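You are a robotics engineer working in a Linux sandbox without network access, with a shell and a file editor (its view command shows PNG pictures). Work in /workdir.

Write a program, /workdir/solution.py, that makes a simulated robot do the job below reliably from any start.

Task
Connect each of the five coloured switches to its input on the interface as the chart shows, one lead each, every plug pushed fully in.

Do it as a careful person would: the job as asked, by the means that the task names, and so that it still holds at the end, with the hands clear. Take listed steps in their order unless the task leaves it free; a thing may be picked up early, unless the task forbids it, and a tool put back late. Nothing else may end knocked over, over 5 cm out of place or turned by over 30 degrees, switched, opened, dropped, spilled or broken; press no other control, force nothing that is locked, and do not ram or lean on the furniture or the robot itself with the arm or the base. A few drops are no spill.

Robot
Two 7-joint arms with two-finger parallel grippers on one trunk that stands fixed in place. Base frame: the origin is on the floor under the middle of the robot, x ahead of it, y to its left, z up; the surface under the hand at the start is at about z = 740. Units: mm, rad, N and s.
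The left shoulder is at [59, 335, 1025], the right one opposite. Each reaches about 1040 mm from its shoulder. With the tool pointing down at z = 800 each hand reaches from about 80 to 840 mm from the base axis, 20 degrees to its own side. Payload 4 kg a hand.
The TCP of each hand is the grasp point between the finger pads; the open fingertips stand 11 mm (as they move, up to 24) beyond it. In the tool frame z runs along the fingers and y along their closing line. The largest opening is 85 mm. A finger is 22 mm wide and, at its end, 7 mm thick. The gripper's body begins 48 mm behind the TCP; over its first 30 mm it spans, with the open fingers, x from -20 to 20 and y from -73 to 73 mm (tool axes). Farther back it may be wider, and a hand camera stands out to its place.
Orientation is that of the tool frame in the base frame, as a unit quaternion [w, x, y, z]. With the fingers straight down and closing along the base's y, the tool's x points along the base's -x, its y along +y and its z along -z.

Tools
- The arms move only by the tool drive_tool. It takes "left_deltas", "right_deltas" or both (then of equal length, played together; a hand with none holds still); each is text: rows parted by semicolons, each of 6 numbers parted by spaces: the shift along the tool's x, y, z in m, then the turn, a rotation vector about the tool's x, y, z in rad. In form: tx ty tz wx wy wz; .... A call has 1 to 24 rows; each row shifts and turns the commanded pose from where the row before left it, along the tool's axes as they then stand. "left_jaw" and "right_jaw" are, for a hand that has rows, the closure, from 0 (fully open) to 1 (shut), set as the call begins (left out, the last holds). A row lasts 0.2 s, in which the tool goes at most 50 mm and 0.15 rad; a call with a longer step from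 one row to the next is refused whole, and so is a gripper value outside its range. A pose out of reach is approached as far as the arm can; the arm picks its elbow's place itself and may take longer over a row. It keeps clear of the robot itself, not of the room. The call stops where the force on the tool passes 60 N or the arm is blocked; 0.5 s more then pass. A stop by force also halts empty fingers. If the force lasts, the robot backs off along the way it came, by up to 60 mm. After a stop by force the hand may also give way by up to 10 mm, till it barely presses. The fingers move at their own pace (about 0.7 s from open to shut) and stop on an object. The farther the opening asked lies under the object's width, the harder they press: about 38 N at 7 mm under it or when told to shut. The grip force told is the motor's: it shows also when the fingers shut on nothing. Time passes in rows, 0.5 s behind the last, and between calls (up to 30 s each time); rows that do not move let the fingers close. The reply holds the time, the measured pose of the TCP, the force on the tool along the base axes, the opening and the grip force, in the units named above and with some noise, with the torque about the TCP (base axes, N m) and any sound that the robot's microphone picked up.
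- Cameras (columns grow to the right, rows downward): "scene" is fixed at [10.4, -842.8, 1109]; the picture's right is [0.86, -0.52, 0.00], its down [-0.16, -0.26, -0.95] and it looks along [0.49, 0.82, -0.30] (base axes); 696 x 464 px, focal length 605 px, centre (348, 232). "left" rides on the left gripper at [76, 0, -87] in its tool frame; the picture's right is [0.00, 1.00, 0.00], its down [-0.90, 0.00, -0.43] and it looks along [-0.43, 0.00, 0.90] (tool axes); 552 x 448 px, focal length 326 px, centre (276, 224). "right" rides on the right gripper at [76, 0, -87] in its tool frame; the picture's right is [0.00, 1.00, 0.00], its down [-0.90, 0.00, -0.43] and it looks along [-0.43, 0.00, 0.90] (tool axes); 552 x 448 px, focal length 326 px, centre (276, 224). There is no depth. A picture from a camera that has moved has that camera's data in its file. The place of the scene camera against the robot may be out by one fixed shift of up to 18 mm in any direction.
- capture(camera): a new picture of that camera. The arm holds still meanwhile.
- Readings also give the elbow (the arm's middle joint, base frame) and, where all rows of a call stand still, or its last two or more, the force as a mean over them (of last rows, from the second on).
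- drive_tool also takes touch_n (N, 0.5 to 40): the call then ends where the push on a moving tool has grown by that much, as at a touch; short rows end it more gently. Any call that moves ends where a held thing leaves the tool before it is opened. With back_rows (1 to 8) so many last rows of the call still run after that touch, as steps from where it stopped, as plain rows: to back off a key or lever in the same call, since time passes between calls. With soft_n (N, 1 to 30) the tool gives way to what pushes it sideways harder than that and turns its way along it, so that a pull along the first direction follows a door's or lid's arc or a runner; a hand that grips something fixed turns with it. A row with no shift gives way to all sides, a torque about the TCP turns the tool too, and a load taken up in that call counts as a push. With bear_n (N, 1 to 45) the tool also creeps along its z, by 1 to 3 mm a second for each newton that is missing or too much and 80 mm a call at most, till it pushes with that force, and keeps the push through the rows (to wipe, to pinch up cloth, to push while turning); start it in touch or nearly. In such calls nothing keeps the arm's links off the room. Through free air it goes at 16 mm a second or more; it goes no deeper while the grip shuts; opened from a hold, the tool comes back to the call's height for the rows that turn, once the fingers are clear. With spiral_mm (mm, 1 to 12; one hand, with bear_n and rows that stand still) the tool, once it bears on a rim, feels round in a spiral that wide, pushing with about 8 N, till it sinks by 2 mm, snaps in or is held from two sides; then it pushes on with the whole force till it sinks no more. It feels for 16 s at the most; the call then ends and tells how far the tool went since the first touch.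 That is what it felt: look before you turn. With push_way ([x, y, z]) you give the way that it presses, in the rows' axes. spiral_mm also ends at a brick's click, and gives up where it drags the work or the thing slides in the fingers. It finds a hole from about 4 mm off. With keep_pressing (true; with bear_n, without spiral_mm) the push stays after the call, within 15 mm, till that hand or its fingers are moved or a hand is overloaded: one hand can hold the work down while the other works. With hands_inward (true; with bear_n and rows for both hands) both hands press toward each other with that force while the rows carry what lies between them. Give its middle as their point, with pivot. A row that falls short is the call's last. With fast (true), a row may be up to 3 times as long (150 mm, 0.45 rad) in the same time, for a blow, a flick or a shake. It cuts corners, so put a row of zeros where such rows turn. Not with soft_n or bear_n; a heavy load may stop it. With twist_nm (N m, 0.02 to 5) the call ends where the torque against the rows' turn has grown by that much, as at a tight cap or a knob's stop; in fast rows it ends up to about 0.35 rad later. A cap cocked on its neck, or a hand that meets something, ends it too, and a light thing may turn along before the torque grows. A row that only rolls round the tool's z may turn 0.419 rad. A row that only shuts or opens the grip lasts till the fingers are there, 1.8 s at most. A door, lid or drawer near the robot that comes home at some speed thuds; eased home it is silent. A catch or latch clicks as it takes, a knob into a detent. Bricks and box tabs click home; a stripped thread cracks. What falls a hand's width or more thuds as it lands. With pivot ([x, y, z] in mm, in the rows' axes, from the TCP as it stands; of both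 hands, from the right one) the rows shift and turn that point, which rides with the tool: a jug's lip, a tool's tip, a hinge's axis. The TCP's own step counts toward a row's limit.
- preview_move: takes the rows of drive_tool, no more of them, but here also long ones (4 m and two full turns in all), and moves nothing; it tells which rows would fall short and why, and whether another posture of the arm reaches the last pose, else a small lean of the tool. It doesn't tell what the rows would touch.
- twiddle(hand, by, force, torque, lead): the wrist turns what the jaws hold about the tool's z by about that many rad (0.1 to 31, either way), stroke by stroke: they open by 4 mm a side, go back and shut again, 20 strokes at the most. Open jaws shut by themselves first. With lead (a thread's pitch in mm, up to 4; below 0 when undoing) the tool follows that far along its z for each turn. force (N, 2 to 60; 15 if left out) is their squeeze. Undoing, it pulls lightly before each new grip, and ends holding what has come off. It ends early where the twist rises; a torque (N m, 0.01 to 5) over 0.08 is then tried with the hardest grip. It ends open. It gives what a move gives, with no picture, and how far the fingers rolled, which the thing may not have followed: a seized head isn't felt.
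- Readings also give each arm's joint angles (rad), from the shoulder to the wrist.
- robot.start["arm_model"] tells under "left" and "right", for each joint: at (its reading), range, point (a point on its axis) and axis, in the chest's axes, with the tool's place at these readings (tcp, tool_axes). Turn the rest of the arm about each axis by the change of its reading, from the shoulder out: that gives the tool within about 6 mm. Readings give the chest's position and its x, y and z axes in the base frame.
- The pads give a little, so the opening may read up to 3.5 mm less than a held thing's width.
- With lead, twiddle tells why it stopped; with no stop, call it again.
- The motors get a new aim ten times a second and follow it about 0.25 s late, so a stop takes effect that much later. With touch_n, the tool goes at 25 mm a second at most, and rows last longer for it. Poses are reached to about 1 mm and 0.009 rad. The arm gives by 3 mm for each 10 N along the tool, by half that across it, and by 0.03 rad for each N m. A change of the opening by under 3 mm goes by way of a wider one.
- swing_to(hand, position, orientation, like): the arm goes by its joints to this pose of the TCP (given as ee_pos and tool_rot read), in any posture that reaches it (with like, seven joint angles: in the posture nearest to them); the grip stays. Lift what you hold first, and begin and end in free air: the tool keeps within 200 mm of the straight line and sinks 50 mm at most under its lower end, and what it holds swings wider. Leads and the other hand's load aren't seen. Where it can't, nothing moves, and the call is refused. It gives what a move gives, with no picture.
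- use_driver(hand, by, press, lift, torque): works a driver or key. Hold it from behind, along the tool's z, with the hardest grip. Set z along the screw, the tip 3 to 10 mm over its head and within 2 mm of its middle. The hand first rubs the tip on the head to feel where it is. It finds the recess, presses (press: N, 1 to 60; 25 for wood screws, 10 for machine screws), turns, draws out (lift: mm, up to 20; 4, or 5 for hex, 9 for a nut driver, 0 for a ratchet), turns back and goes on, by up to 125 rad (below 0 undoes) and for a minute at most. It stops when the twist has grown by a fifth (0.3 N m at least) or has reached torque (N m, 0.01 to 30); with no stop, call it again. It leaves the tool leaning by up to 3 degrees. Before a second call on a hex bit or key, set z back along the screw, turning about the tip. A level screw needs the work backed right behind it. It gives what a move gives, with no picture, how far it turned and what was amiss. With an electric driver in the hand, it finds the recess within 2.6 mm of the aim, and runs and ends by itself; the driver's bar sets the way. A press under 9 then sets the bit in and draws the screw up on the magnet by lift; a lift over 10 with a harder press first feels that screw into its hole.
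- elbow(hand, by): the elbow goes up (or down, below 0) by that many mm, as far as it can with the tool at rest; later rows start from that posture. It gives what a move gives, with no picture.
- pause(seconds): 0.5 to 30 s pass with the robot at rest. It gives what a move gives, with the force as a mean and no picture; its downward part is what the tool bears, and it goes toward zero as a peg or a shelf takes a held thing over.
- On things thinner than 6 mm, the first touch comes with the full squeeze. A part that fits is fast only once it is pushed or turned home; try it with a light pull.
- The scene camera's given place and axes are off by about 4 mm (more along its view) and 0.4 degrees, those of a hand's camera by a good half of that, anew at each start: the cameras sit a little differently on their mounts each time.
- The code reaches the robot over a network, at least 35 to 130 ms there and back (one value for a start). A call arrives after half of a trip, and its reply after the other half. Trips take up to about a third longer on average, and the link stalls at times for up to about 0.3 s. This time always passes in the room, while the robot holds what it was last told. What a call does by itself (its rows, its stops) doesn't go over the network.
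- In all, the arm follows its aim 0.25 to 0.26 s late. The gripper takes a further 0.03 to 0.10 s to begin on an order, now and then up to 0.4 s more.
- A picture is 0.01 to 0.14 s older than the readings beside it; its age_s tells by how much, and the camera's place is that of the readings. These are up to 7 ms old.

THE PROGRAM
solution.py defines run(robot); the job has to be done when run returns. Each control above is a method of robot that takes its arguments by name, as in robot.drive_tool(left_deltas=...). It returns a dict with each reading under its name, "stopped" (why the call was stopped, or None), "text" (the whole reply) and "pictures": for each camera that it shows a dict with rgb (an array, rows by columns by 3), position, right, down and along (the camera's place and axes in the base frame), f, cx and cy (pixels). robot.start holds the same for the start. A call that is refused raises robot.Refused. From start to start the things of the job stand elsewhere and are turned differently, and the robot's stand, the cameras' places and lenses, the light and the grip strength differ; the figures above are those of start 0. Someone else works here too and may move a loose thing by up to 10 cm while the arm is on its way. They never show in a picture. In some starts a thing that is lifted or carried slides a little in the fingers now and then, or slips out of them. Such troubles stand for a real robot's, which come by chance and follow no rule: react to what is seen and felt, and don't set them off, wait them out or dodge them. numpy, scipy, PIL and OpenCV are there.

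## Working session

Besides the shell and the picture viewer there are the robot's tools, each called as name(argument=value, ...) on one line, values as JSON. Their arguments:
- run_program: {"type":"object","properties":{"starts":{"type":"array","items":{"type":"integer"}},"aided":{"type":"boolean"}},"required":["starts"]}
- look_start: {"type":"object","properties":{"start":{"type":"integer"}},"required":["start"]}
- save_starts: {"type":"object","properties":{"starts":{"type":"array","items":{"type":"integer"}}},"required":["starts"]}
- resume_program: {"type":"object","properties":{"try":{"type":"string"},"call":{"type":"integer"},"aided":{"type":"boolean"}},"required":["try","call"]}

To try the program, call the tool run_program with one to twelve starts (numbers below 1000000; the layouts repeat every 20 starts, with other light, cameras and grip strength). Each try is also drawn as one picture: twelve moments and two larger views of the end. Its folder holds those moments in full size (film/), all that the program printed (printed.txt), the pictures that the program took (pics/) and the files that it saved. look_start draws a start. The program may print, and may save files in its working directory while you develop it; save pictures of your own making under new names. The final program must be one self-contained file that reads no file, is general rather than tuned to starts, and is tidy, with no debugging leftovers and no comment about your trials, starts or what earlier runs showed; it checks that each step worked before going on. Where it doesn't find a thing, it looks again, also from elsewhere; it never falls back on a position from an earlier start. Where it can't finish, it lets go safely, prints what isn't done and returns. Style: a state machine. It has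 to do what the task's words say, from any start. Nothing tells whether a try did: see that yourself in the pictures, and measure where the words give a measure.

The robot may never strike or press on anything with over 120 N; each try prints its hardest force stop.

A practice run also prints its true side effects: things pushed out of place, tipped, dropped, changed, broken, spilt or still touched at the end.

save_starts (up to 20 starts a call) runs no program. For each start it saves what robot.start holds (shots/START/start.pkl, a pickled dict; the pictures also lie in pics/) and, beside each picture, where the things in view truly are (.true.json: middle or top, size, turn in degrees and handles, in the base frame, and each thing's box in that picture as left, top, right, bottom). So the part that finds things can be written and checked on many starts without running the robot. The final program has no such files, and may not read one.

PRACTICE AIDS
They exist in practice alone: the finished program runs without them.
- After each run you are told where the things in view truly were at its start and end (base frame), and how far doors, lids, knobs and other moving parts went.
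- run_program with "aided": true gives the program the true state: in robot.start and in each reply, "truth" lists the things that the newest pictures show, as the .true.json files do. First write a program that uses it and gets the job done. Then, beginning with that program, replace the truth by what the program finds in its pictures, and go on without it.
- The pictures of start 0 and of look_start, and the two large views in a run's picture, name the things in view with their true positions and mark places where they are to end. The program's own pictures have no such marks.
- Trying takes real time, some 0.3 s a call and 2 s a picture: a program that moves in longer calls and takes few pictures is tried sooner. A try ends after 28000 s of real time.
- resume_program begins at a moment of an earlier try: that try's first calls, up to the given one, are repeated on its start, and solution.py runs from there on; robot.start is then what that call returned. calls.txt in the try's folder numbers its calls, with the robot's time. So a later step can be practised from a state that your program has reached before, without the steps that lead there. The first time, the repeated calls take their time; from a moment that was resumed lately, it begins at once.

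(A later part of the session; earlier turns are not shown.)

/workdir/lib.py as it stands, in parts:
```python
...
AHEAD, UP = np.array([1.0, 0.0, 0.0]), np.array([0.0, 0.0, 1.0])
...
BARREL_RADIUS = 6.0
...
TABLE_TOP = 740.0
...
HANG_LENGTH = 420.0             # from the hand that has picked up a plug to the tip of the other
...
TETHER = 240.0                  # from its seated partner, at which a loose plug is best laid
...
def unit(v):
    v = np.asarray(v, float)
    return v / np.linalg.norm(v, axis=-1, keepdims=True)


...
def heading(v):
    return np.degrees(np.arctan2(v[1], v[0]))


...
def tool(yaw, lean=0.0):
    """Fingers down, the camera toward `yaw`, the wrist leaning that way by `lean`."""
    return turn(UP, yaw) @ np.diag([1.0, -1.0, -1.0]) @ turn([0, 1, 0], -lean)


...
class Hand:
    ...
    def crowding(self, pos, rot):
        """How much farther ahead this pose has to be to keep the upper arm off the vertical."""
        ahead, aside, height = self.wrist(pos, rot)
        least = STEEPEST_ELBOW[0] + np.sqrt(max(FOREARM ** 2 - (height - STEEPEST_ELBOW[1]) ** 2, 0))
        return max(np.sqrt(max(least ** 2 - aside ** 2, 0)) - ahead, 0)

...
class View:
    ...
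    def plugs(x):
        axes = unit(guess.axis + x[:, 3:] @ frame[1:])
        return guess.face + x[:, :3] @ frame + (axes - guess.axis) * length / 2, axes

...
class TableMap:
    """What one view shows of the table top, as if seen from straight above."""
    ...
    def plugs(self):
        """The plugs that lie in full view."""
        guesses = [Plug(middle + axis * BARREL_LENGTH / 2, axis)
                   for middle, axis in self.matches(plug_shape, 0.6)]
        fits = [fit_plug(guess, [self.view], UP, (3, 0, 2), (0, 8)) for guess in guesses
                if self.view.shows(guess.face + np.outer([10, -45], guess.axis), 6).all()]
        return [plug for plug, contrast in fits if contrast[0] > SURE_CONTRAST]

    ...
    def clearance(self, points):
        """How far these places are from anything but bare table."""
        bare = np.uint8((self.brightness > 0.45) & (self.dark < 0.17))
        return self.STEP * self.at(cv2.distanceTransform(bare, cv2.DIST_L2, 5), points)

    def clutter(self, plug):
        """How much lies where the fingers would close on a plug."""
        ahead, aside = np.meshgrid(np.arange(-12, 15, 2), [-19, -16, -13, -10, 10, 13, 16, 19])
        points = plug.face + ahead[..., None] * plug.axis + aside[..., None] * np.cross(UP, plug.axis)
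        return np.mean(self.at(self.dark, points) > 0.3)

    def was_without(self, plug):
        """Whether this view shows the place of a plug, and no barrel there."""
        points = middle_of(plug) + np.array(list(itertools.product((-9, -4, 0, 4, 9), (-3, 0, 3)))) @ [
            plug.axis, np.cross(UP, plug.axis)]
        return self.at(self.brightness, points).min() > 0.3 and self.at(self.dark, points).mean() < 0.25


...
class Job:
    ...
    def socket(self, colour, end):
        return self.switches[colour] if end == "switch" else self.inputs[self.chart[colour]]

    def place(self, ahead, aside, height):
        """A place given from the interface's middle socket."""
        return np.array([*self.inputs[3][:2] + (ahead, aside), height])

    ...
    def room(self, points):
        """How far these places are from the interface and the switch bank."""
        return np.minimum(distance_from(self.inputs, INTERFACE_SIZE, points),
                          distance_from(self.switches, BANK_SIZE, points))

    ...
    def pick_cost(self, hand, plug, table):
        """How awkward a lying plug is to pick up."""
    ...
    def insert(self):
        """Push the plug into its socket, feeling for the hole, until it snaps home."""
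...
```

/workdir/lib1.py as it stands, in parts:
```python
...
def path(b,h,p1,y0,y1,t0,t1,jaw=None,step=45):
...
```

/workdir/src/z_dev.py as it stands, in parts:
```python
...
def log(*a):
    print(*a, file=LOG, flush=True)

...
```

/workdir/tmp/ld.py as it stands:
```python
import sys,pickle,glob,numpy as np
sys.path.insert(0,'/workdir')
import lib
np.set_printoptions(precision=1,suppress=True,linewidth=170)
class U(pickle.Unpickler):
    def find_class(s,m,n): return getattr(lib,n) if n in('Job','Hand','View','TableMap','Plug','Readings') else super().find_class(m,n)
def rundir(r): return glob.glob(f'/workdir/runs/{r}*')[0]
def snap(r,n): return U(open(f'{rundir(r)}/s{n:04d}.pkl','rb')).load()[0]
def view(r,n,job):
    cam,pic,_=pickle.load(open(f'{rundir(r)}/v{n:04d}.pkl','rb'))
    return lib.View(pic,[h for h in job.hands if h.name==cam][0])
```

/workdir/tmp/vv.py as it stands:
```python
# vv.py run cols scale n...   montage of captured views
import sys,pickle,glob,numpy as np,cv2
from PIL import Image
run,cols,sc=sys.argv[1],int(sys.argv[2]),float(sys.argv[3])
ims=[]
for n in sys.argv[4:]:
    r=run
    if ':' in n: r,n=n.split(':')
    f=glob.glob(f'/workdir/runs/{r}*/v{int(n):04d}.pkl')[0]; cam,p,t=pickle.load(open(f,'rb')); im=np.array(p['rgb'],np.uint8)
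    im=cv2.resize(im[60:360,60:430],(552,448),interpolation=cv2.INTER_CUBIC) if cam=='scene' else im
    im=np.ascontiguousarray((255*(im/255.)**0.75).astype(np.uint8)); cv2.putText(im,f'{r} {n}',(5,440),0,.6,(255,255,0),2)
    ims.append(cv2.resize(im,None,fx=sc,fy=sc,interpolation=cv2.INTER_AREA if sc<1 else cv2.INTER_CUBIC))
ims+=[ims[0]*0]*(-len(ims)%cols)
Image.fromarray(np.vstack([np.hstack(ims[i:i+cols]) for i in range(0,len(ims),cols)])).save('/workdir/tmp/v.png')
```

View /workdir/tmp/v.png

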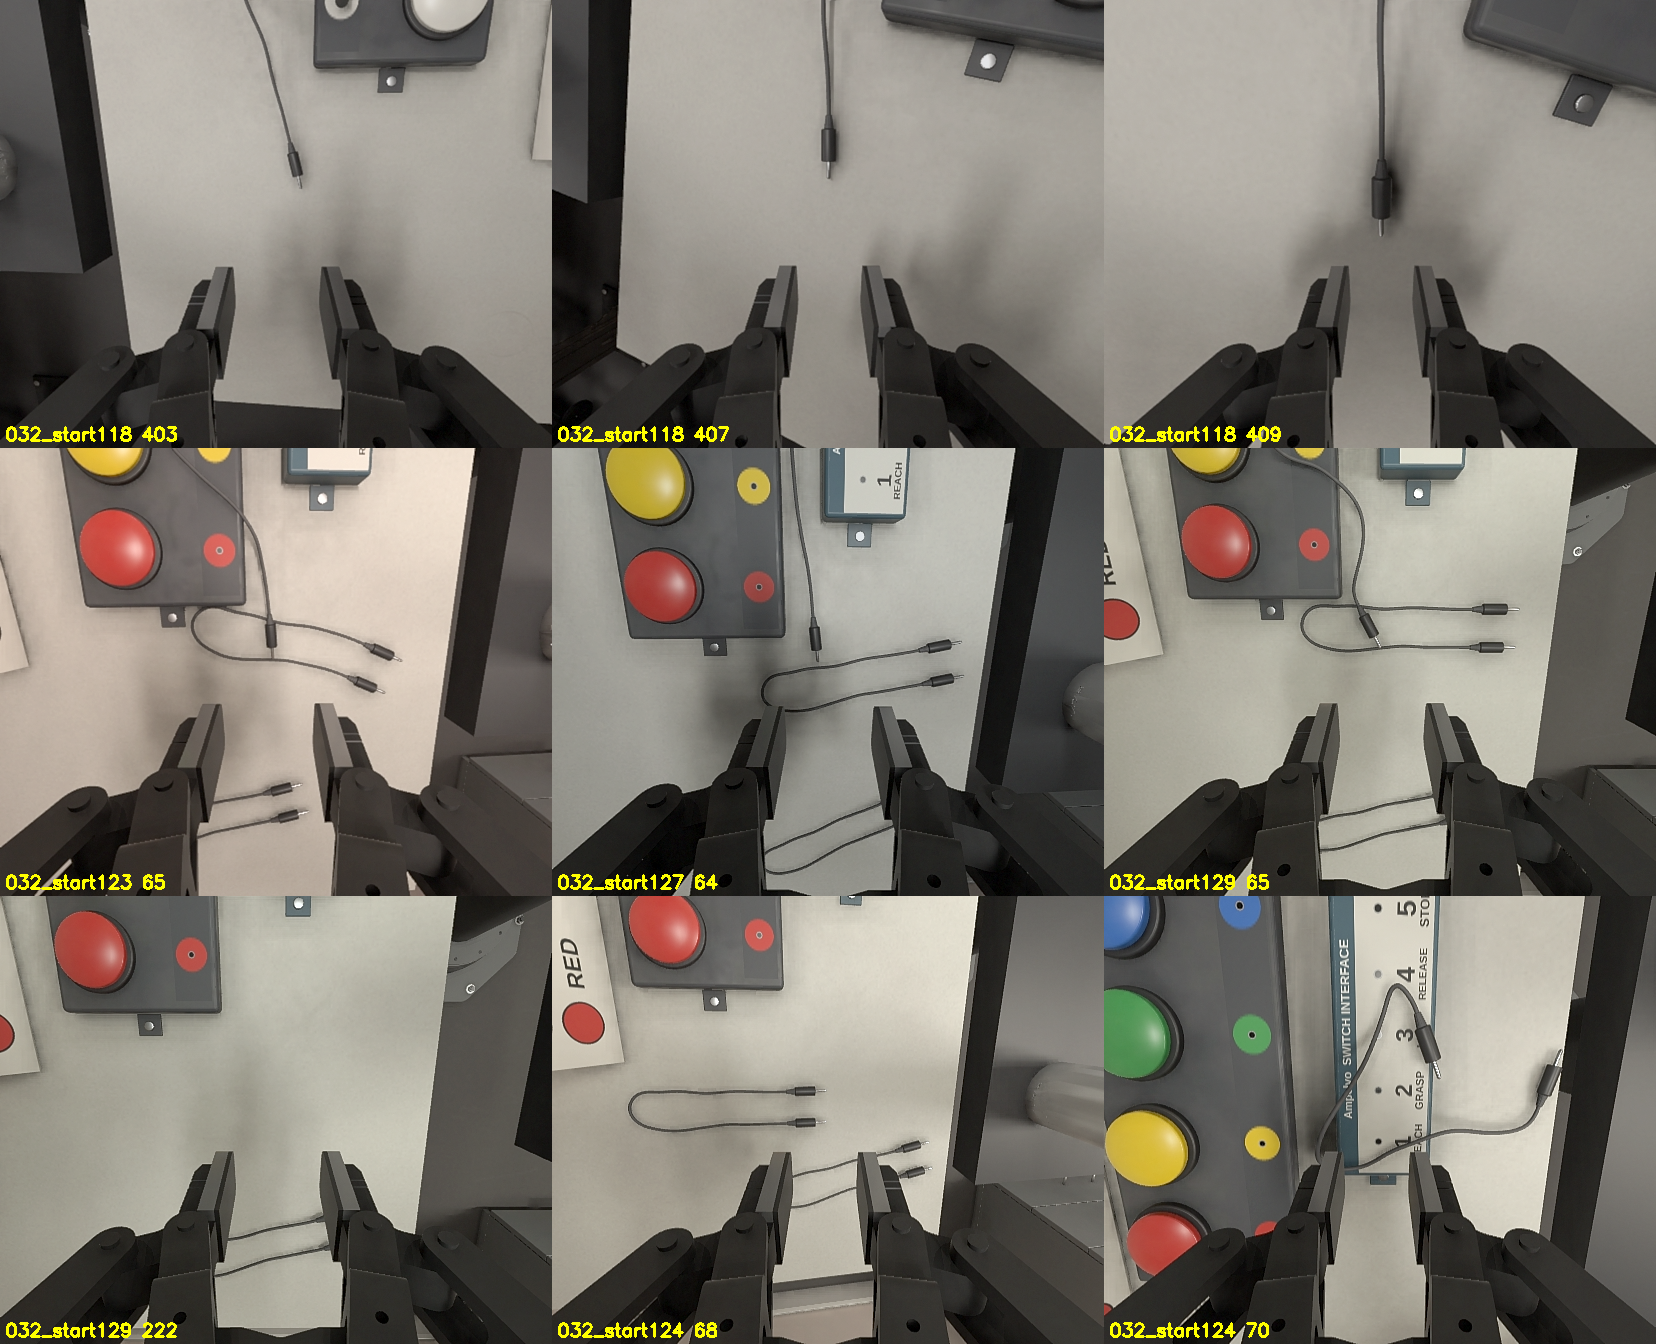

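```bash
cd /workdir; cat > tmp/fo.py <<'E'
import sys; sys.path.insert(0,'/workdir/tmp')
from ld import *
from lib import *
for r,n,vs in (('032_start123',63,(65,67,69)),('032_start127',62,(64,66,68)),('032_start129',63,(65,67,69)),('032_start129',220,(222,224,226))):
    j=snap(r,n); print(r,n,'spot',j.spot,'socket',j.socket(j.colour,'input'))
    for v in vs:
        t=TableMap(view(r,v,j))
        for p in t.plugs(): print('  ',v,p.face,round(heading(p.axis)),'new',j.before.was_without(p),'room',round(j.room(p.face)),'clutter',round(t.clutter(p),2),'cost',round(min(j.pick_cost(j.giver,p,t),9999)))
E
python tmp/fo.py; grep -n 'capture' runs/032_start129/log.txt | sed -n '30,48p' | tr '\n' ' '; sed -n '/== lay_out @18/,/== find_other_end @220/p' runs/032_start129/log.txt | cut -c1-200
```

```text
032_start123 63 spot [413.7 309.7 746. ] socket [363.7  79.7 774.5]
   65 [278.2 357.3 746. ] 156 new False room 142 clutter 0.0 cost 193
   65 [294.6 394.  746. ] 156 new False room 151 clutter 0.0 cost 193
   65 [409.2 343.4 746. ] 95 new True room 31 clutter 0.06 cost 9999
   69 [294.7 394.3 746. ] 155 new False room 151 clutter 0.0 cost 193
   69 [387.6 514.7 746. ] -168 new False room 201 clutter 0.0 cost 218
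   69 [278.3 357.7 746. ] 156 new False room 143 clutter 0.0 cost 193
032_start127 62 spot [394.  229.5 746. ] socket [364.   29.5 774.1]
   64 [257.6 260.7 746. ] -169 new False room 110 clutter 0.0 cost 188
   64 [249.9 300.2 746. ] -170 new False room 148 clutter 0.0 cost 225
   64 [403.9 264.6 746. ] 96 new True room 23 clutter 0.0 cost 9999
   68 [292.  449.7 746. ] -154 new False room 228 clutter 0.0 cost 228
   68 [249.8 299.8 746. ] -168 new False room 147 clutter 0.0 cost 225
   68 [257.  260.3 746. ] -168 new False room 110 clutter 0.0 cost 187
032_start129 63 spot [503.7 319.7 746. ] socket [463.7  79.7 773.6]
   65 [366.  350.6 746. ] -180 new False room 140 clutter 0.0 cost 135
   65 [366.  310.8 746. ] 180 new False room 105 clutter 0.0 cost 116
   65 [502.6 338.  746. ] 118 new True room 32 clutter 0.07 cost 9999
   69 [399.8 524.9 746. ] -165 new False room 244 clutter 0.0 cost 223
   69 [365.6 350.6 746. ] -180 new False room 141 clutter 0.0 cost 135
   69 [365.6 310.4 746. ] -178 new False room 105 clutter 0.0 cost 115
032_start129 220 spot [483.7 349.7 746. ] socket [463.8 119.8 773.6]
   226 [400.3 524.7 746. ] -164 new False room 243 clutter 0.0 cost 222
222:  [174] capture left 226:  [176] capture left 228:  [178] capture left 240:  [188] capture left 254:  [200] capture left 257:  [202] capture left 260:  [204] capture left 263:  [206] capture left 285:  [222] capture left 287:  [224] capture left 289:  [226] capture left 317:  [248] capture left 320:  [250] capture left 324:  [252] capture left 327:  [255] capture left 337:  [263] capture left 351:  [275] capture left 374:  [292] capture left 377:  [294] capture left == lay_out @184 real 748 blue input held (array([ 1.1, -0. , 19.1]), np.float64(-89.3)) spot [393.7 299.7 746. ]
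  [185] t338 l [ 475.   331.7 1205.5] F [-0.2 -0.4 -0.2] gap 11.6 30 q [-0.6  0.4 -1.2  1.   0.4  1.9  2.8]   
  [186] t344 l [ 458.3  454.9 1204.8] F [ 0.9  0.9 -0.8] gap 12.1 30 q [-0.7  0.3 -0.7  1.   0.2  1.9  1.2]   
  [187] t348 l [ 448.7  519.9 1205. ] F [ 0.1 -0.2 -0.8] gap 12.1 29 q [-0.7  0.3 -0.4  1.   0.1  1.9  0.3]   
  [188] capture left
  [189] t353 l [ 501.1  448.1 1204.6] F [ 0.1  0.2 -0.2] gap 11.8 30 q [-0.6  0.5 -0.8  0.8  0.3  1.9  1.8]   
  [190] t357 l [456.7 184.3 949.1] F [0.4 0.5 0.2] gap 11.8 30 q [-0.2  0.5 -0.8  1.7  0.4  1.1  1. ]   
== hand_over @190 real 799 blue input held (array([ 1.1, -0. , 19.1]), np.float64(-89.3)) spot [483.7 349.7 746. ]
  [191] t359 l [429.  204.6 932.3] F [-0.6  0.   0.4] gap 11.8 30 q [-1.   0.8 -1.2  2.  -0.1  0.7  1.6]   
  [192] t361 r [429.9 112.9 998.2] F [-0.4  0.3 -0.6] gap 34.2 0 q [ 0.4  0.5 -0.1  1.8 -1.   0.7  1.7]   
  [193] t362 r [431.2 163.9 945.9] F [0.  0.7 0.4] gap 34.9 0 q [ 0.5  0.6 -0.2  1.7 -1.   0.6  1.8]   
  [194] t363 r [429.4 164.3 946.3] F [-0.3 -0.4 -0.3] gap 34.9 0 q [ 0.5  0.6 -0.2  1.7 -1.1  0.6  1.8]   
  [195] t364 r [429.2 163.8 945.7] F [ 0.8 -0.1 -0.9] gap 12.0 30 q [ 0.5  0.6 -0.2  1.7 -1.1  0.6  1.8]   
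  [196] t365 l [428.8 204.7 932.1] F [-0.1  0.1  0. ] gap 35.7 0 q [-1.   0.8 -1.2  2.  -0.1  0.7  1.6]   
  [197] t366 l [429.  238.7 968.1] F [ 0.1 -0.5 -0.3] gap 35.7 0 q [-1.1  0.8 -1.2  1.9 -0.1  0.9  1.6]   
== measure @197 real 823 blue input held (array([ 0.5, -0. , 37.2]), np.float64(-0.5)) spot [483.7 349.7 746. ]
  [198] t370 r [428.6 164.9 944.8] F [ 0.   0.3 -0.7] gap 12.0 30 q [ 0.2  0.7 -0.7  1.7 -0.5  0.4  2.9]   
  [199] t371 l [427.1 265.5 914. ] F [0.2 0.3 0. ] gap 35.7 0 q [-1.   1.1 -1.1  1.8 -0.1  1.1  1.6]   
  [200] capture left
  fit [427.3 191.1 918.5] yaw 96 rise -44.9 moved [-0.7  0.  -0. ] turned 4.2 c [0.14]
  [201] t373 l [432.1 262.7 946.1] F [ 0.6  0.9 -0.2] gap 35.7 0 q [-0.9  0.7 -1.1  1.8  0.   1.1  1.4]   
  [202] capture left
  fit [427.4 191.  918.7] yaw 95 rise -44.9 moved [-0.6 -0.2  0.2] turned 4.1 c [0.13, 0.16]
  [203] t375 l [421.4 264.2 902.5] F [ 0.2 -0.3  0.1] gap 35.7 0 q [-1.1  1.2 -1.   1.8 -0.1  1.1  1.6]   
  [204] capture left
  fit [427.4 191.  918.6] yaw 95 rise -44.9 moved [-0.6 -0.1  0.2] turned 4.1 c [0.13, 0.16, 0.06]
  [205] t377 l [428.2 265.8 928.1] F [-0.6 -0.1 -0.2] gap 35.7 0 q [-1.1  0.9 -1.2  1.9 -0.   0.9  1.7]   
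  [206] capture left
  fit [427.3 191.1 918.6] yaw 95 rise -45.0 moved [-0.6 -0.1  0.1] turned 3.8 c [0.13, 0.17, 0.07, 0.29]
  [207] t379 l [ 483.   410.6 1021.2] F [-0.8 -0.6 -0.1] gap 35.7 0 q [-0.8  0.5 -0.9  1.5  0.4  1.3  1.4]   
== insert @207 real 863 blue input held (array([ 1., -0., 37.]), np.float64(3.2)) spot [483.7 349.7 746. ]
  [208] t381 r [462.9 120.6 919. ] F [0.8 0.2 0.2] gap 12.0 30 q [ 0.8  0.8 -0.1  1.1  0.1  1.2  2.2]   
  [209] t382 r [462.9 119.5 829.1] F [ 0.2 -0.3  0.6] gap 12.0 30 q [ 0.8  0.9 -0.   1.2  0.1  1.   2.2]   
  push face-socket [0.4 0.2 1.8] True [': [-0.3, 0.1, -6.0]']
  [210] t387 r [462.6 119.8 812.5] F [1.6 0.1 0.3] gap 12.0 30 q [ 0.8  0.9 -0.   1.3  0.1  0.9  2.2] {'bear_n': 20.0} stopped in row 2 (right hand): it sank and bears again, or is held from two sides
== seat @210 real 883 blue input held (array([ 1., -0., 37.]), np.float64(3.2)) spot [483.7 349.7 746. ]
  [211] t388 r [462.6 119.8 812.5] F [ 0.4 -0.6  0.5] gap 23.5 0 q [ 0.8  0.9 -0.   1.3  0.1  0.9  2.2]   
  [212] t390 r [431.  120.1 826.9] F [ 0.1 -0.1 -1.4] gap 23.5 0 q [ 0.9  0.8 -0.1  1.3  0.1  0.9  2.2]   
  [213] t391 r [464.  120.6 826.9] F [ 0.  -0.6 -0.4] gap 23.5 0 q [ 0.8  0.9 -0.1  1.2  0.1  1.1  2.3]   
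  [214] t392 r [464.2 121.1 827.7] F [-0.3 -0.3  0. ] gap 8.1 1 q [ 0.8  0.9 -0.1  1.2  0.1  1.1  2.3]   
  press blue input right [0.8 0.7 1.8] g 8.1 F 7.7
  [215] t395 r [464.6 120.5 822.8] F [-0.8 -1.8  7.7] gap 8.1 1 q [ 0.8  0.9 -0.1  1.2  0.1  1.1  2.3] {'bear_n': 8.0}  
  [216] t396 r [464.4 120.2 823. ] F [ 0.7 -0.4 -0.4] gap 23.3 0 q [ 0.8  0.9 -0.1  1.2  0.1  1.1  2.3]   
  [217] t398 r [431.6 120.2 828.1] F [ 0.4 -1.3 -0.6] gap 23.3 0 q [ 0.8  0.9 -0.1  1.3  0.1  1.   2.2]   
  [218] t404 r [432.  119.5 948.3] F [ 0.3 -0.1  0.8] gap 24.0 0 q [ 0.8  0.7 -0.1  1.1  0.1  1.3  2.2] {'touch_n': 3}  
  [219] t405 r [431.9 119.8 969.8] F [ 0.3 -0.1  0.3] gap 24.0 0 q [ 0.8  0.7 -0.1  1.1  0.1  1.4  2.2] {'touch_n': 3}  
  [220] t408 r [ 481.7 -248.3 1020.3] F [-1.1  0.7 -0.3] gap 24.0 0 q [ 0.4  0.3  0.3  1.6 -0.1  1.3  1.5]   
== find_other_end @220 real 914 blue switch held (array([ 1., -0., 37.]), np.float64(3.2)) spot [483.7 349.7 746. ]
```

```bash
cd /workdir; python tmp/vv.py 032_start129 3 1 188 200 206 222 224 226 032_start123:33 032_start127:35 032_start129:35 2>&1 | tail -1; for s in 123 127 129; do grep -m1 -A5 '== lay_out' runs/032_start$s/log.txt | grep capture; done; cat tmp/land.py; python tmp/land.py 031 032 | tail -30
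```

```text
IndexError: list index out of range
  [36] capture left
  [36] capture left
  [36] capture left
import sys,re; sys.path.insert(0,'/workdir/tmp')
from ld import *
from lib import *
for r in sys.argv[1:]:
  L=[l.split() for l in open(rundir(r)+'/log.txt') if l.startswith('==')]
  out=[]; fresh=False
  for a,b in zip(L,L[1:]):
    if a[1]=='lay_out': fresh=True
    if a[1]=='find_other_end' and fresh:
        fresh=False
        if b[1] in('clear_socket','pick'):
            j=snap(r,int(b[2][1:])); s=j.socket(j.colour,'input'); way=unit((s-[20,0,0]-j.spot)*[1,1,0]); d=j.plug.face-j.spot
            out.append(f"{j.colour[0]}({np.linalg.norm((s-j.spot)[:2]):.0f}) {d@way:.0f},{d@np.cross(UP,way):.0f},{wrap(heading(-j.plug.axis)-heading(way)):.0f}°")
        else: out.append('LOST')
  print(r,' | '.join(out))
031 w(240) 6,3,22° | b(241) -3,12,20° | g(243) 17,15,21° | y(211) -3,-2,20° | r(243) 13,-12,-6°
032 w(231) 1,-9,9° | b(240) 14,-15,21° | g(240) 22,19,18° | y(240) -17,-21,-2° | r(240) 24,-22,1°
```

```bash
cd /workdir; python tmp/vv.py 032_start129 3 1 188 200 206 222 224 226 032_start123:36 032_start127:36 032_start129:36; python tmp/land.py $(ls runs | grep '^03[12]')
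```

```text
031_start110 w(240) 6,3,22° | b(241) -3,12,20° | g(243) 17,15,21° | y(211) -3,-2,20° | r(243) 13,-12,-6°
031_start111 w(240) -22,19,29° | b(240) -12,11,19° | g(240) 25,19,12° | y(240) -6,-1,3° | r(240) 23,-18,-9°
031_start112 w(240) 30,11,21° | b(241) -7,12,20° | g(243) 27,15,23° | y(191) -52,-16,-8° | r(243) 33,-15,12°
031_start113 w(240) -9,1,19° | b(241) -5,8,19° | g(243) 26,14,24° | y(221) -23,8,7° | r(243) -3,-20,1°
031_start114 w(240) -27,34,38° | b(240) -10,13,20° | g(240) 19,14,21° | y(240) -14,-16,-16° | r(240) 29,-5,-23°
031_start115 w(221) -20,-29,34° | b(241) -9,16,21° | g(243) 20,15,21° | y(212) -19,2,-2° | r(243) 17,-13,-10°
031_start116 w(240) -20,20,22° | b(240) 54,-45,23° | g(240) 18,10,23° | y(240) -10,-14,-14° | r(240) 15,-11,-16°
031_start117 w(263) 1,32,-9° | b(240) 74,-131,100° | g(240) 18,22,16° | y(245) -4,-26,-54° | r(240) 5,-22,-4°
032_start118 w(240) 11,9,16° | b(241) -10,15,19° | g(242) 14,19,20° | y(241) 3,-12,-14° | r(243) -6,-18,1° | r(243) 29,-21,19°
032_start119 w(231) 1,-9,9° | b(240) 14,-15,21° | g(240) 22,19,18° | y(240) -17,-21,-2° | r(240) 24,-22,1°
032_start120 w(240) -5,5,15° | b(241) -6,15,18° | g(243) 23,16,23° | y(241) -15,-8,-8° | r(243) 19,-9,-9°
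032_start121 w(241) 3,27,61° | b(240) -11,6,15° | g(240) 27,18,11° | y(240) 5,3,-23° | r(240) 67,6,-19°
032_start122 w(240) -27,10,21° | b(240) 6,-2,17° | g(240) 21,17,18° | y(242) -15,-31,4° | r(240) 28,-17,7°
032_start123 LOST | w(245) 38,-13,29° | b(214) -26,-36,28° | g(244) 23,22,21° | y(204) 11,-16,9° | r(242) 15,-12,-9°
032_start124 w(240) -26,22,20° | b(241) 23,-3,9° | y(231) -20,81,-42° | r(243) 28,-18,-16° | g(240) 89,-17,100°
032_start125 w(240) -30,8,13° | b(240) 4,-2,25° | g(240) 30,26,-8° | y(240) 5,-10,-14° | r(240) 22,-17,-13°
032_start126 w(242) -12,29,19° | b(231) -27,35,32° | g(242) 21,18,20° | y(240) 9,-8,19° | r(243) 27,-8,-22°
032_start127 LOST | w(204) -57,-48,23° | b(241) -6,14,19° | g(243) 30,11,17° | y(245) -15,20,-22° | r(243) 28,-13,-23°
032_start128 w(240) 4,2,35° | b(240) -15,15,14°
032_start129 LOST | w(231) -37,30,-7° | LOST | b(238) 59,16,-49° | g(240) 23,21,10° | y(240) -13,-26,7° | r(240) 24,-27,12°
```

View /workdir/tmp/v.png

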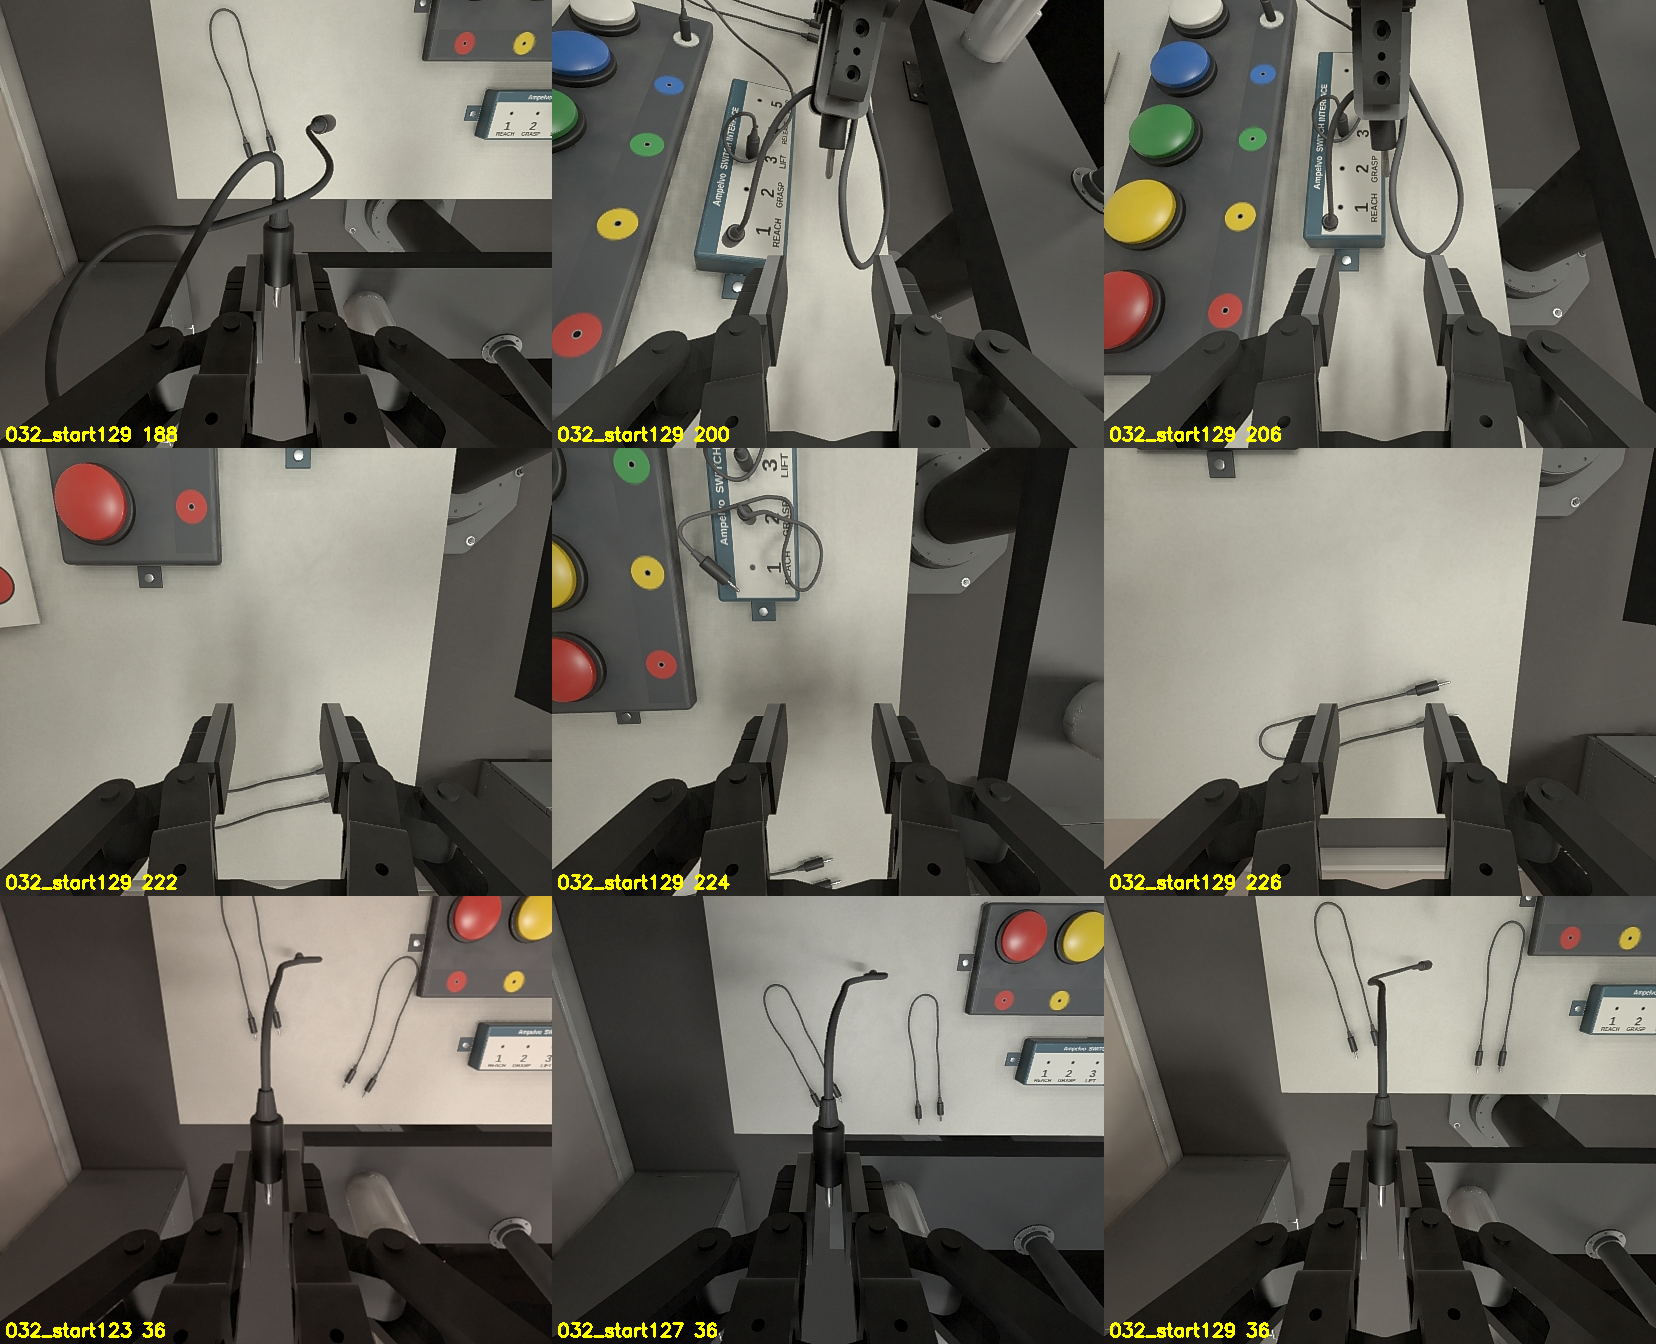

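```bash
cd /workdir; rm -rf tmp/src_v4; cp -r src tmp/src_v4; cat > tmp/spots.py <<'E'
import sys; sys.path.insert(0,'/workdir/tmp')
from ld import *
from lib import *
import os
def cs(self, hand, table, m):
    socket = self.socket(self.colour, "input")
    spots = np.array([self.place(ahead, hand.side * aside, TABLE_TOP + BARREL_RADIUS)
                      for ahead in range(-70, 61, 10) for aside in range(200, 341, 10)])
    ways = unit((socket - [20, 0, 0] - spots) * [1, 1, 0])
    trails = spots[:, None] + ways[:, None] * np.arange(-45, 46, 15)[:, None]
    cl,rm=table.clearance(trails).min(1), self.room(trails).min(1)
    free = np.minimum(cl,rm-m)
    def merit(k):
        stretch = np.linalg.norm((spots[k] - socket)[:2])
        cramped = max(hand.crowding(spots[k] + HANG_LENGTH * UP, tool(0)) - 60, 0)
        return min(free[k], 45) - 0.2 * (cramped + abs(stretch - TETHER))
    k = max(range(len(spots)), key=merit)
    return f"({(spots[k]-self.inputs[3])[0]:.0f},{(spots[k]-self.inputs[3])[1]:.0f}) cl{cl[k]:.0f} rm{rm[k]:.0f}"
for r in sorted(os.listdir('/workdir/runs')):
    if r[:3] not in('031','032'): continue
    L=[l.split() for l in open(rundir(r)+'/log.txt') if l.startswith('==')]
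    for a,b in list(zip(L,L[1:])):
        if a[1]=='lay_out' and b[1]=='hand_over':
            j=snap(r,int(b[2][1:])); o=[cs(j,j.giver,j.before,m) for m in (0,15,25)]
            if 'cl' in o[0] and int(o[0].split('rm')[1])<40: print(r,j.colour,*o,sep=' | ')
E
python tmp/spots.py
```

```text
031_start115 | white | (-70,210) cl33 rm30 | (-70,220) cl25 rm39 | (30,230) cl4 rm30
031_start115 | yellow | (30,-250) cl28 rm35 | (20,-250) cl27 rm44 | (10,-250) cl28 rm54
032_start119 | white | (-70,220) cl44 rm38 | (-70,230) cl36 rm48 | (-70,240) cl28 rm57
032_start123 | white | (50,230) cl5 rm10 | (40,230) cl4 rm19 | (30,240) cl1 rm31
032_start123 | blue | (40,250) cl28 rm25 | (-70,250) cl43 rm67 | (-70,250) cl43 rm67
032_start127 | white | (30,200) cl13 rm14 | (40,250) cl5 rm26 | (30,250) cl5 rm36
032_start127 | white | (40,200) cl14 rm12 | (30,250) cl5 rm36 | (30,250) cl5 rm36
032_start127 | yellow | (50,-280) cl5 rm24 | (50,-280) cl5 rm24 | (40,-280) cl3 rm32
032_start129 | white | (40,240) cl4 rm23 | (40,240) cl4 rm23 | (30,240) cl3 rm33
032_start129 | white | (-70,220) cl30 rm39 | (-70,230) cl28 rm48 | (-70,240) cl26 rm57
```

```bash
cd /workdir; sed -i 's/    trails = spots\[:, None\] + ways/    trails = spots[:, None] + [15*(m>0),0,0] + ways/; s/for m in (0,15,25)/for m in (0,10,15,20)/; s/<40: print/<45 or len(set(x.split()[0] for x in o))>1: print/' tmp/spots.py; python tmp/spots.py
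```

```text
031_start110 | white | (10,240) cl46 rm51 | (-10,240) cl51 rm53 | (-20,250) cl52 rm63 | (-20,250) cl52 rm63
031_start110 | blue | (20,280) cl66 rm48 | (-10,280) cl75 rm58 | (-10,280) cl75 rm58 | (-20,280) cl83 rm66
031_start110 | green | (40,320) cl68 rm51 | (30,330) cl58 rm55 | (40,340) cl48 rm61 | (30,340) cl48 rm64
031_start110 | yellow | (20,-250) cl44 rm45 | (-10,-250) cl44 rm58 | (-10,-250) cl44 rm58 | (-20,-250) cl45 rm63
031_start110 | red | (40,-320) cl56 rm52 | (30,-330) cl48 rm56 | (20,-330) cl53 rm60 | (10,-330) cl54 rm65
031_start111 | white | (0,240) cl59 rm53 | (-10,240) cl59 rm53 | (-20,250) cl47 rm63 | (-20,250) cl47 rm63
031_start111 | blue | (0,280) cl80 rm65 | (-10,280) cl73 rm58 | (-20,280) cl81 rm66 | (-20,280) cl81 rm66
031_start111 | green | (0,320) cl66 rm75 | (0,320) cl59 rm63 | (0,320) cl59 rm63 | (-10,320) cl66 rm70
031_start111 | yellow | (0,-280) cl52 rm66 | (-10,-280) cl49 rm59 | (-20,-280) cl59 rm67 | (-20,-280) cl59 rm67
031_start111 | red | (0,-320) cl68 rm76 | (0,-320) cl66 rm64 | (0,-320) cl66 rm64 | (-10,-320) cl68 rm70
031_start112 | white | (10,240) cl50 rm52 | (-10,240) cl49 rm53 | (-10,240) cl49 rm53 | (-10,250) cl39 rm57
031_start112 | blue | (20,280) cl61 rm49 | (-10,280) cl70 rm59 | (-10,280) cl70 rm59 | (-20,280) cl78 rm67
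031_start112 | green | (40,320) cl63 rm51 | (30,330) cl52 rm55 | (20,330) cl53 rm59 | (10,330) cl53 rm64
031_start112 | yellow | (20,-230) cl34 rm40 | (0,-230) cl33 rm43 | (0,-230) cl33 rm43 | (0,-240) cl23 rm48
031_start112 | red | (40,-320) cl71 rm52 | (30,-330) cl65 rm56 | (40,-340) cl52 rm62 | (30,-340) cl55 rm64
031_start113 | white | (10,240) cl61 rm52 | (-10,240) cl60 rm53 | (-20,250) cl50 rm63 | (-20,250) cl50 rm63
031_start113 | blue | (20,280) cl62 rm48 | (-10,280) cl71 rm59 | (-10,280) cl71 rm59 | (-20,280) cl79 rm67
031_start113 | green | (40,320) cl63 rm51 | (30,330) cl53 rm55 | (20,330) cl53 rm59 | (30,340) cl43 rm64
031_start113 | yellow | (20,-260) cl50 rm46 | (-10,-280) cl45 rm59 | (-10,-280) cl45 rm59 | (-20,-280) cl49 rm67
031_start113 | red | (40,-320) cl62 rm52 | (30,-330) cl51 rm55 | (20,-330) cl51 rm60 | (10,-330) cl51 rm65
031_start114 | white | (0,240) cl56 rm53 | (-10,240) cl57 rm53 | (-20,250) cl44 rm63 | (-20,250) cl44 rm63
031_start114 | blue | (0,280) cl79 rm65 | (-10,280) cl72 rm58 | (-10,280) cl72 rm58 | (-20,280) cl80 rm67
031_start114 | green | (0,320) cl61 rm76 | (0,320) cl63 rm63 | (0,320) cl63 rm63 | (-10,320) cl61 rm70
031_start114 | yellow | (0,-280) cl70 rm66 | (-10,-280) cl68 rm59 | (-20,-280) cl77 rm67 | (-20,-280) cl77 rm67
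031_start114 | red | (0,-320) cl65 rm76 | (0,-320) cl65 rm63 | (0,-320) cl65 rm63 | (-10,-320) cl65 rm70
031_start115 | white | (-70,210) cl33 rm30 | (30,240) cl5 rm17 | (30,240) cl5 rm17 | (20,230) cl4 rm26
031_start115 | blue | (20,280) cl63 rm49 | (-10,280) cl73 rm59 | (-10,280) cl73 rm59 | (-20,280) cl76 rm67
031_start115 | green | (40,320) cl61 rm51 | (30,330) cl51 rm55 | (20,330) cl51 rm59 | (10,330) cl50 rm64
031_start115 | yellow | (30,-250) cl28 rm35 | (10,-250) cl27 rm39 | (0,-250) cl27 rm49 | (0,-250) cl27 rm49
031_start115 | red | (40,-320) cl63 rm52 | (30,-330) cl57 rm55 | (40,-340) cl45 rm62 | (30,-340) cl47 rm64
031_start116 | white | (-10,240) cl49 rm53 | (-20,240) cl46 rm53 | (-30,250) cl56 rm63 | (-20,250) cl44 rm63
031_start116 | blue | (0,280) cl80 rm64 | (-10,280) cl73 rm58 | (-20,280) cl82 rm66 | (-20,280) cl82 rm66
031_start116 | green | (0,320) cl61 rm75 | (0,320) cl61 rm62 | (0,320) cl61 rm62 | (-10,320) cl61 rm69
031_start116 | yellow | (0,-280) cl71 rm67 | (-10,-280) cl69 rm60 | (-10,-280) cl69 rm60 | (-20,-280) cl76 rm68
031_start116 | red | (0,-320) cl50 rm77 | (0,-320) cl50 rm65 | (0,-320) cl50 rm65 | (-10,-320) cl50 rm71
031_start117 | white | (-40,260) cl45 rm73 | (-50,260) cl45 rm73 | (-50,260) cl45 rm73 | (-50,260) cl45 rm73
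031_start117 | blue | (0,280) cl54 rm65 | (-10,280) cl52 rm58 | (-20,280) cl61 rm66 | (-20,280) cl61 rm66
031_start117 | green | (0,320) cl58 rm75 | (0,320) cl58 rm63 | (0,320) cl58 rm63 | (-10,320) cl58 rm69
031_start117 | yellow | (-50,-280) cl44 rm93 | (-70,-280) cl46 rm94 | (-70,-280) cl46 rm94 | (-70,-280) cl46 rm94
031_start117 | red | (0,-320) cl54 rm77 | (-10,-320) cl50 rm71 | (-10,-320) cl50 rm71 | (-10,-320) cl50 rm71
032_start118 | white | (0,240) cl47 rm53 | (-10,240) cl45 rm53 | (-20,250) cl46 rm63 | (-20,250) cl46 rm63
032_start118 | blue | (20,280) cl62 rm49 | (-10,280) cl72 rm59 | (-10,280) cl72 rm59 | (-20,280) cl80 rm67
032_start118 | green | (30,320) cl69 rm57 | (30,330) cl59 rm55 | (40,340) cl50 rm62 | (30,340) cl49 rm64
032_start118 | yellow | (20,-280) cl62 rm49 | (-10,-280) cl69 rm59 | (-10,-280) cl69 rm59 | (-20,-280) cl68 rm67
032_start118 | red | (40,-320) cl62 rm52 | (30,-330) cl52 rm56 | (20,-330) cl52 rm60 | (10,-330) cl52 rm65
032_start118 | red | (40,-320) cl53 rm52 | (10,-320) cl65 rm58 | (20,-330) cl50 rm60 | (10,-330) cl58 rm65
032_start119 | white | (-70,220) cl44 rm38 | (-70,230) cl26 rm44 | (-70,230) cl26 rm44 | (-70,230) cl26 rm44
032_start119 | blue | (0,280) cl80 rm65 | (-10,280) cl73 rm58 | (-20,280) cl81 rm66 | (-20,280) cl81 rm66
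032_start119 | green | (0,320) cl53 rm75 | (0,320) cl53 rm63 | (0,320) cl53 rm63 | (-10,320) cl53 rm69
032_start119 | yellow | (0,-280) cl66 rm66 | (-10,-280) cl66 rm59 | (-10,-280) cl66 rm59 | (-20,-280) cl66 rm67
032_start119 | red | (0,-320) cl66 rm76 | (0,-320) cl65 rm64 | (0,-320) cl65 rm64 | (-10,-320) cl66 rm71
032_start120 | white | (10,240) cl46 rm53 | (-10,240) cl47 rm53 | (-10,240) cl47 rm53 | (-10,250) cl37 rm59
032_start120 | blue | (20,280) cl61 rm50 | (-10,280) cl71 rm60 | (-10,280) cl71 rm60 | (-20,280) cl79 rm68
032_start120 | green | (40,320) cl60 rm52 | (30,330) cl49 rm56 | (20,330) cl49 rm60 | (10,330) cl49 rm65
032_start120 | yellow | (20,-280) cl50 rm49 | (-10,-280) cl52 rm59 | (-10,-280) cl52 rm59 | (-20,-280) cl55 rm67
032_start120 | red | (40,-320) cl66 rm51 | (30,-330) cl55 rm55 | (40,-340) cl46 rm62 | (30,-340) cl45 rm64
032_start121 | white | (-20,240) cl47 rm53 | (-30,240) cl45 rm53 | (-10,240) cl37 rm53 | (-40,250) cl47 rm63
032_start121 | blue | (0,280) cl76 rm65 | (-10,280) cl72 rm58 | (-20,280) cl80 rm66 | (-20,280) cl80 rm66
032_start121 | green | (0,320) cl49 rm75 | (-10,320) cl46 rm69 | (-10,320) cl46 rm69 | (-10,320) cl46 rm69
032_start121 | yellow | (0,-280) cl71 rm66 | (-10,-280) cl64 rm60 | (-20,-280) cl72 rm68 | (-20,-280) cl72 rm68
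032_start121 | red | (0,-320) cl57 rm77 | (0,-320) cl57 rm64 | (0,-320) cl57 rm64 | (-10,-320) cl57 rm71
032_start122 | white | (0,240) cl59 rm53 | (-10,240) cl59 rm53 | (-20,250) cl69 rm63 | (-20,260) cl77 rm67
032_start122 | blue | (0,280) cl80 rm65 | (-10,280) cl73 rm59 | (-20,280) cl81 rm67 | (-20,280) cl81 rm67
032_start122 | green | (0,320) cl70 rm76 | (0,320) cl70 rm63 | (0,320) cl70 rm63 | (-10,320) cl70 rm70
032_start122 | yellow | (-30,-280) cl49 rm91 | (-40,-280) cl45 rm84 | (-40,-280) cl45 rm84 | (-40,-280) cl45 rm84
032_start122 | red | (0,-320) cl55 rm76 | (0,-320) cl53 rm64 | (0,-320) cl53 rm64 | (-10,-320) cl54 rm70
032_start123 | white | (50,230) cl5 rm10 | (30,230) cl4 rm15 | (30,240) cl0 rm16 | (20,230) cl2 rm25
032_start123 | white | (-50,240) cl46 rm54 | (-70,240) cl51 rm54 | (-70,250) cl49 rm64 | (-70,250) cl49 rm64
032_start123 | blue | (40,250) cl28 rm25 | (-70,240) cl45 rm54 | (-60,240) cl41 rm54 | (-70,250) cl36 rm64
032_start123 | green | (40,320) cl71 rm51 | (30,330) cl65 rm55 | (30,340) cl60 rm64 | (30,340) cl60 rm64
032_start123 | yellow | (-40,-240) cl44 rm53 | (-60,-240) cl45 rm54 | (0,-250) cl31 rm49 | (-20,-250) cl35 rm63
032_start123 | red | (30,-320) cl67 rm57 | (30,-330) cl57 rm55 | (40,-340) cl45 rm62 | (30,-340) cl46 rm64
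032_start124 | white | (10,240) cl47 rm51 | (-10,240) cl48 rm53 | (-20,250) cl47 rm63 | (-20,250) cl47 rm63
032_start124 | white | (10,240) cl62 rm51 | (-10,240) cl62 rm53 | (-20,250) cl72 rm63 | (-20,250) cl72 rm63
032_start124 | blue | (20,280) cl62 rm48 | (-10,280) cl72 rm58 | (-10,280) cl72 rm58 | (-20,280) cl80 rm66
032_start124 | yellow | (20,-270) cl45 rm48 | (-10,-280) cl53 rm59 | (-10,-280) cl53 rm59 | (-20,-280) cl65 rm68
032_start124 | red | (40,-320) cl60 rm52 | (30,-330) cl49 rm56 | (20,-330) cl50 rm60 | (10,-330) cl51 rm65
032_start124 | green | (10,320) cl44 rm68 | (0,310) cl48 rm57 | (-10,320) cl50 rm69 | (-10,320) cl50 rm69
032_start125 | white | (0,240) cl61 rm53 | (-10,240) cl61 rm53 | (-20,250) cl71 rm63 | (-20,250) cl71 rm63
032_start125 | blue | (10,280) cl45 rm57 | (-10,280) cl50 rm59 | (-70,270) cl89 rm84 | (-70,270) cl89 rm84
032_start125 | yellow | (-10,-280) cl47 rm75 | (-30,-280) cl54 rm76 | (-30,-280) cl54 rm76 | (-30,-280) cl54 rm76
032_start126 | white | (-30,240) cl43 rm53 | (-50,240) cl48 rm53 | (-50,250) cl46 rm63 | (-50,250) cl46 rm63
032_start126 | blue | (20,270) cl51 rm47 | (-10,270) cl49 rm58 | (-20,270) cl50 rm67 | (-20,270) cl50 rm67
032_start126 | green | (30,320) cl63 rm56 | (30,330) cl53 rm55 | (20,330) cl52 rm59 | (10,330) cl52 rm64
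032_start126 | yellow | (10,-280) cl50 rm58 | (-10,-280) cl59 rm60 | (-10,-280) cl59 rm60 | (-20,-280) cl71 rm68
032_start126 | red | (40,-320) cl70 rm52 | (30,-330) cl63 rm56 | (30,-340) cl53 rm65 | (30,-340) cl53 rm65
032_start127 | white | (30,200) cl13 rm14 | (30,250) cl4 rm21 | (30,250) cl4 rm21 | (20,250) cl5 rm30
032_start127 | white | (40,200) cl14 rm12 | (30,250) cl5 rm21 | (30,250) cl5 rm21 | (20,250) cl5 rm30
032_start127 | blue | (20,280) cl62 rm50 | (-10,280) cl71 rm60 | (-10,280) cl71 rm60 | (-20,280) cl79 rm68
032_start127 | green | (40,320) cl67 rm52 | (30,330) cl57 rm56 | (40,340) cl49 rm62 | (30,340) cl47 rm65
032_start127 | yellow | (50,-280) cl5 rm24 | (30,-280) cl4 rm26 | (30,-280) cl4 rm26 | (30,-280) cl4 rm26
032_start127 | red | (40,-320) cl52 rm51 | (30,-330) cl49 rm55 | (20,-330) cl50 rm59 | (10,-330) cl50 rm64
032_start128 | white | (-70,230) cl44 rm48 | (-70,230) cl36 rm44 | (-70,230) cl36 rm44 | (-70,240) cl27 rm54
032_start128 | blue | (0,280) cl80 rm66 | (-10,280) cl73 rm59 | (-20,280) cl81 rm67 | (-20,280) cl81 rm67
032_start129 | white | (40,240) cl4 rm23 | (30,240) cl4 rm18 | (20,240) cl3 rm28 | (20,240) cl3 rm28
032_start129 | white | (-70,220) cl30 rm39 | (20,230) cl16 rm26 | (20,240) cl13 rm28 | (-70,230) cl13 rm44
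032_start129 | blue | (20,270) cl50 rm48 | (-60,260) cl46 rm74 | (-60,260) cl46 rm74 | (-60,260) cl46 rm74
032_start129 | blue | (-60,270) cl45 rm84 | (-60,260) cl46 rm74 | (-60,260) cl46 rm74 | (-60,260) cl46 rm74
032_start129 | yellow | (-10,-280) cl52 rm74 | (-70,-270) cl90 rm84 | (-70,-270) cl90 rm84 | (-70,-270) cl90 rm84
```

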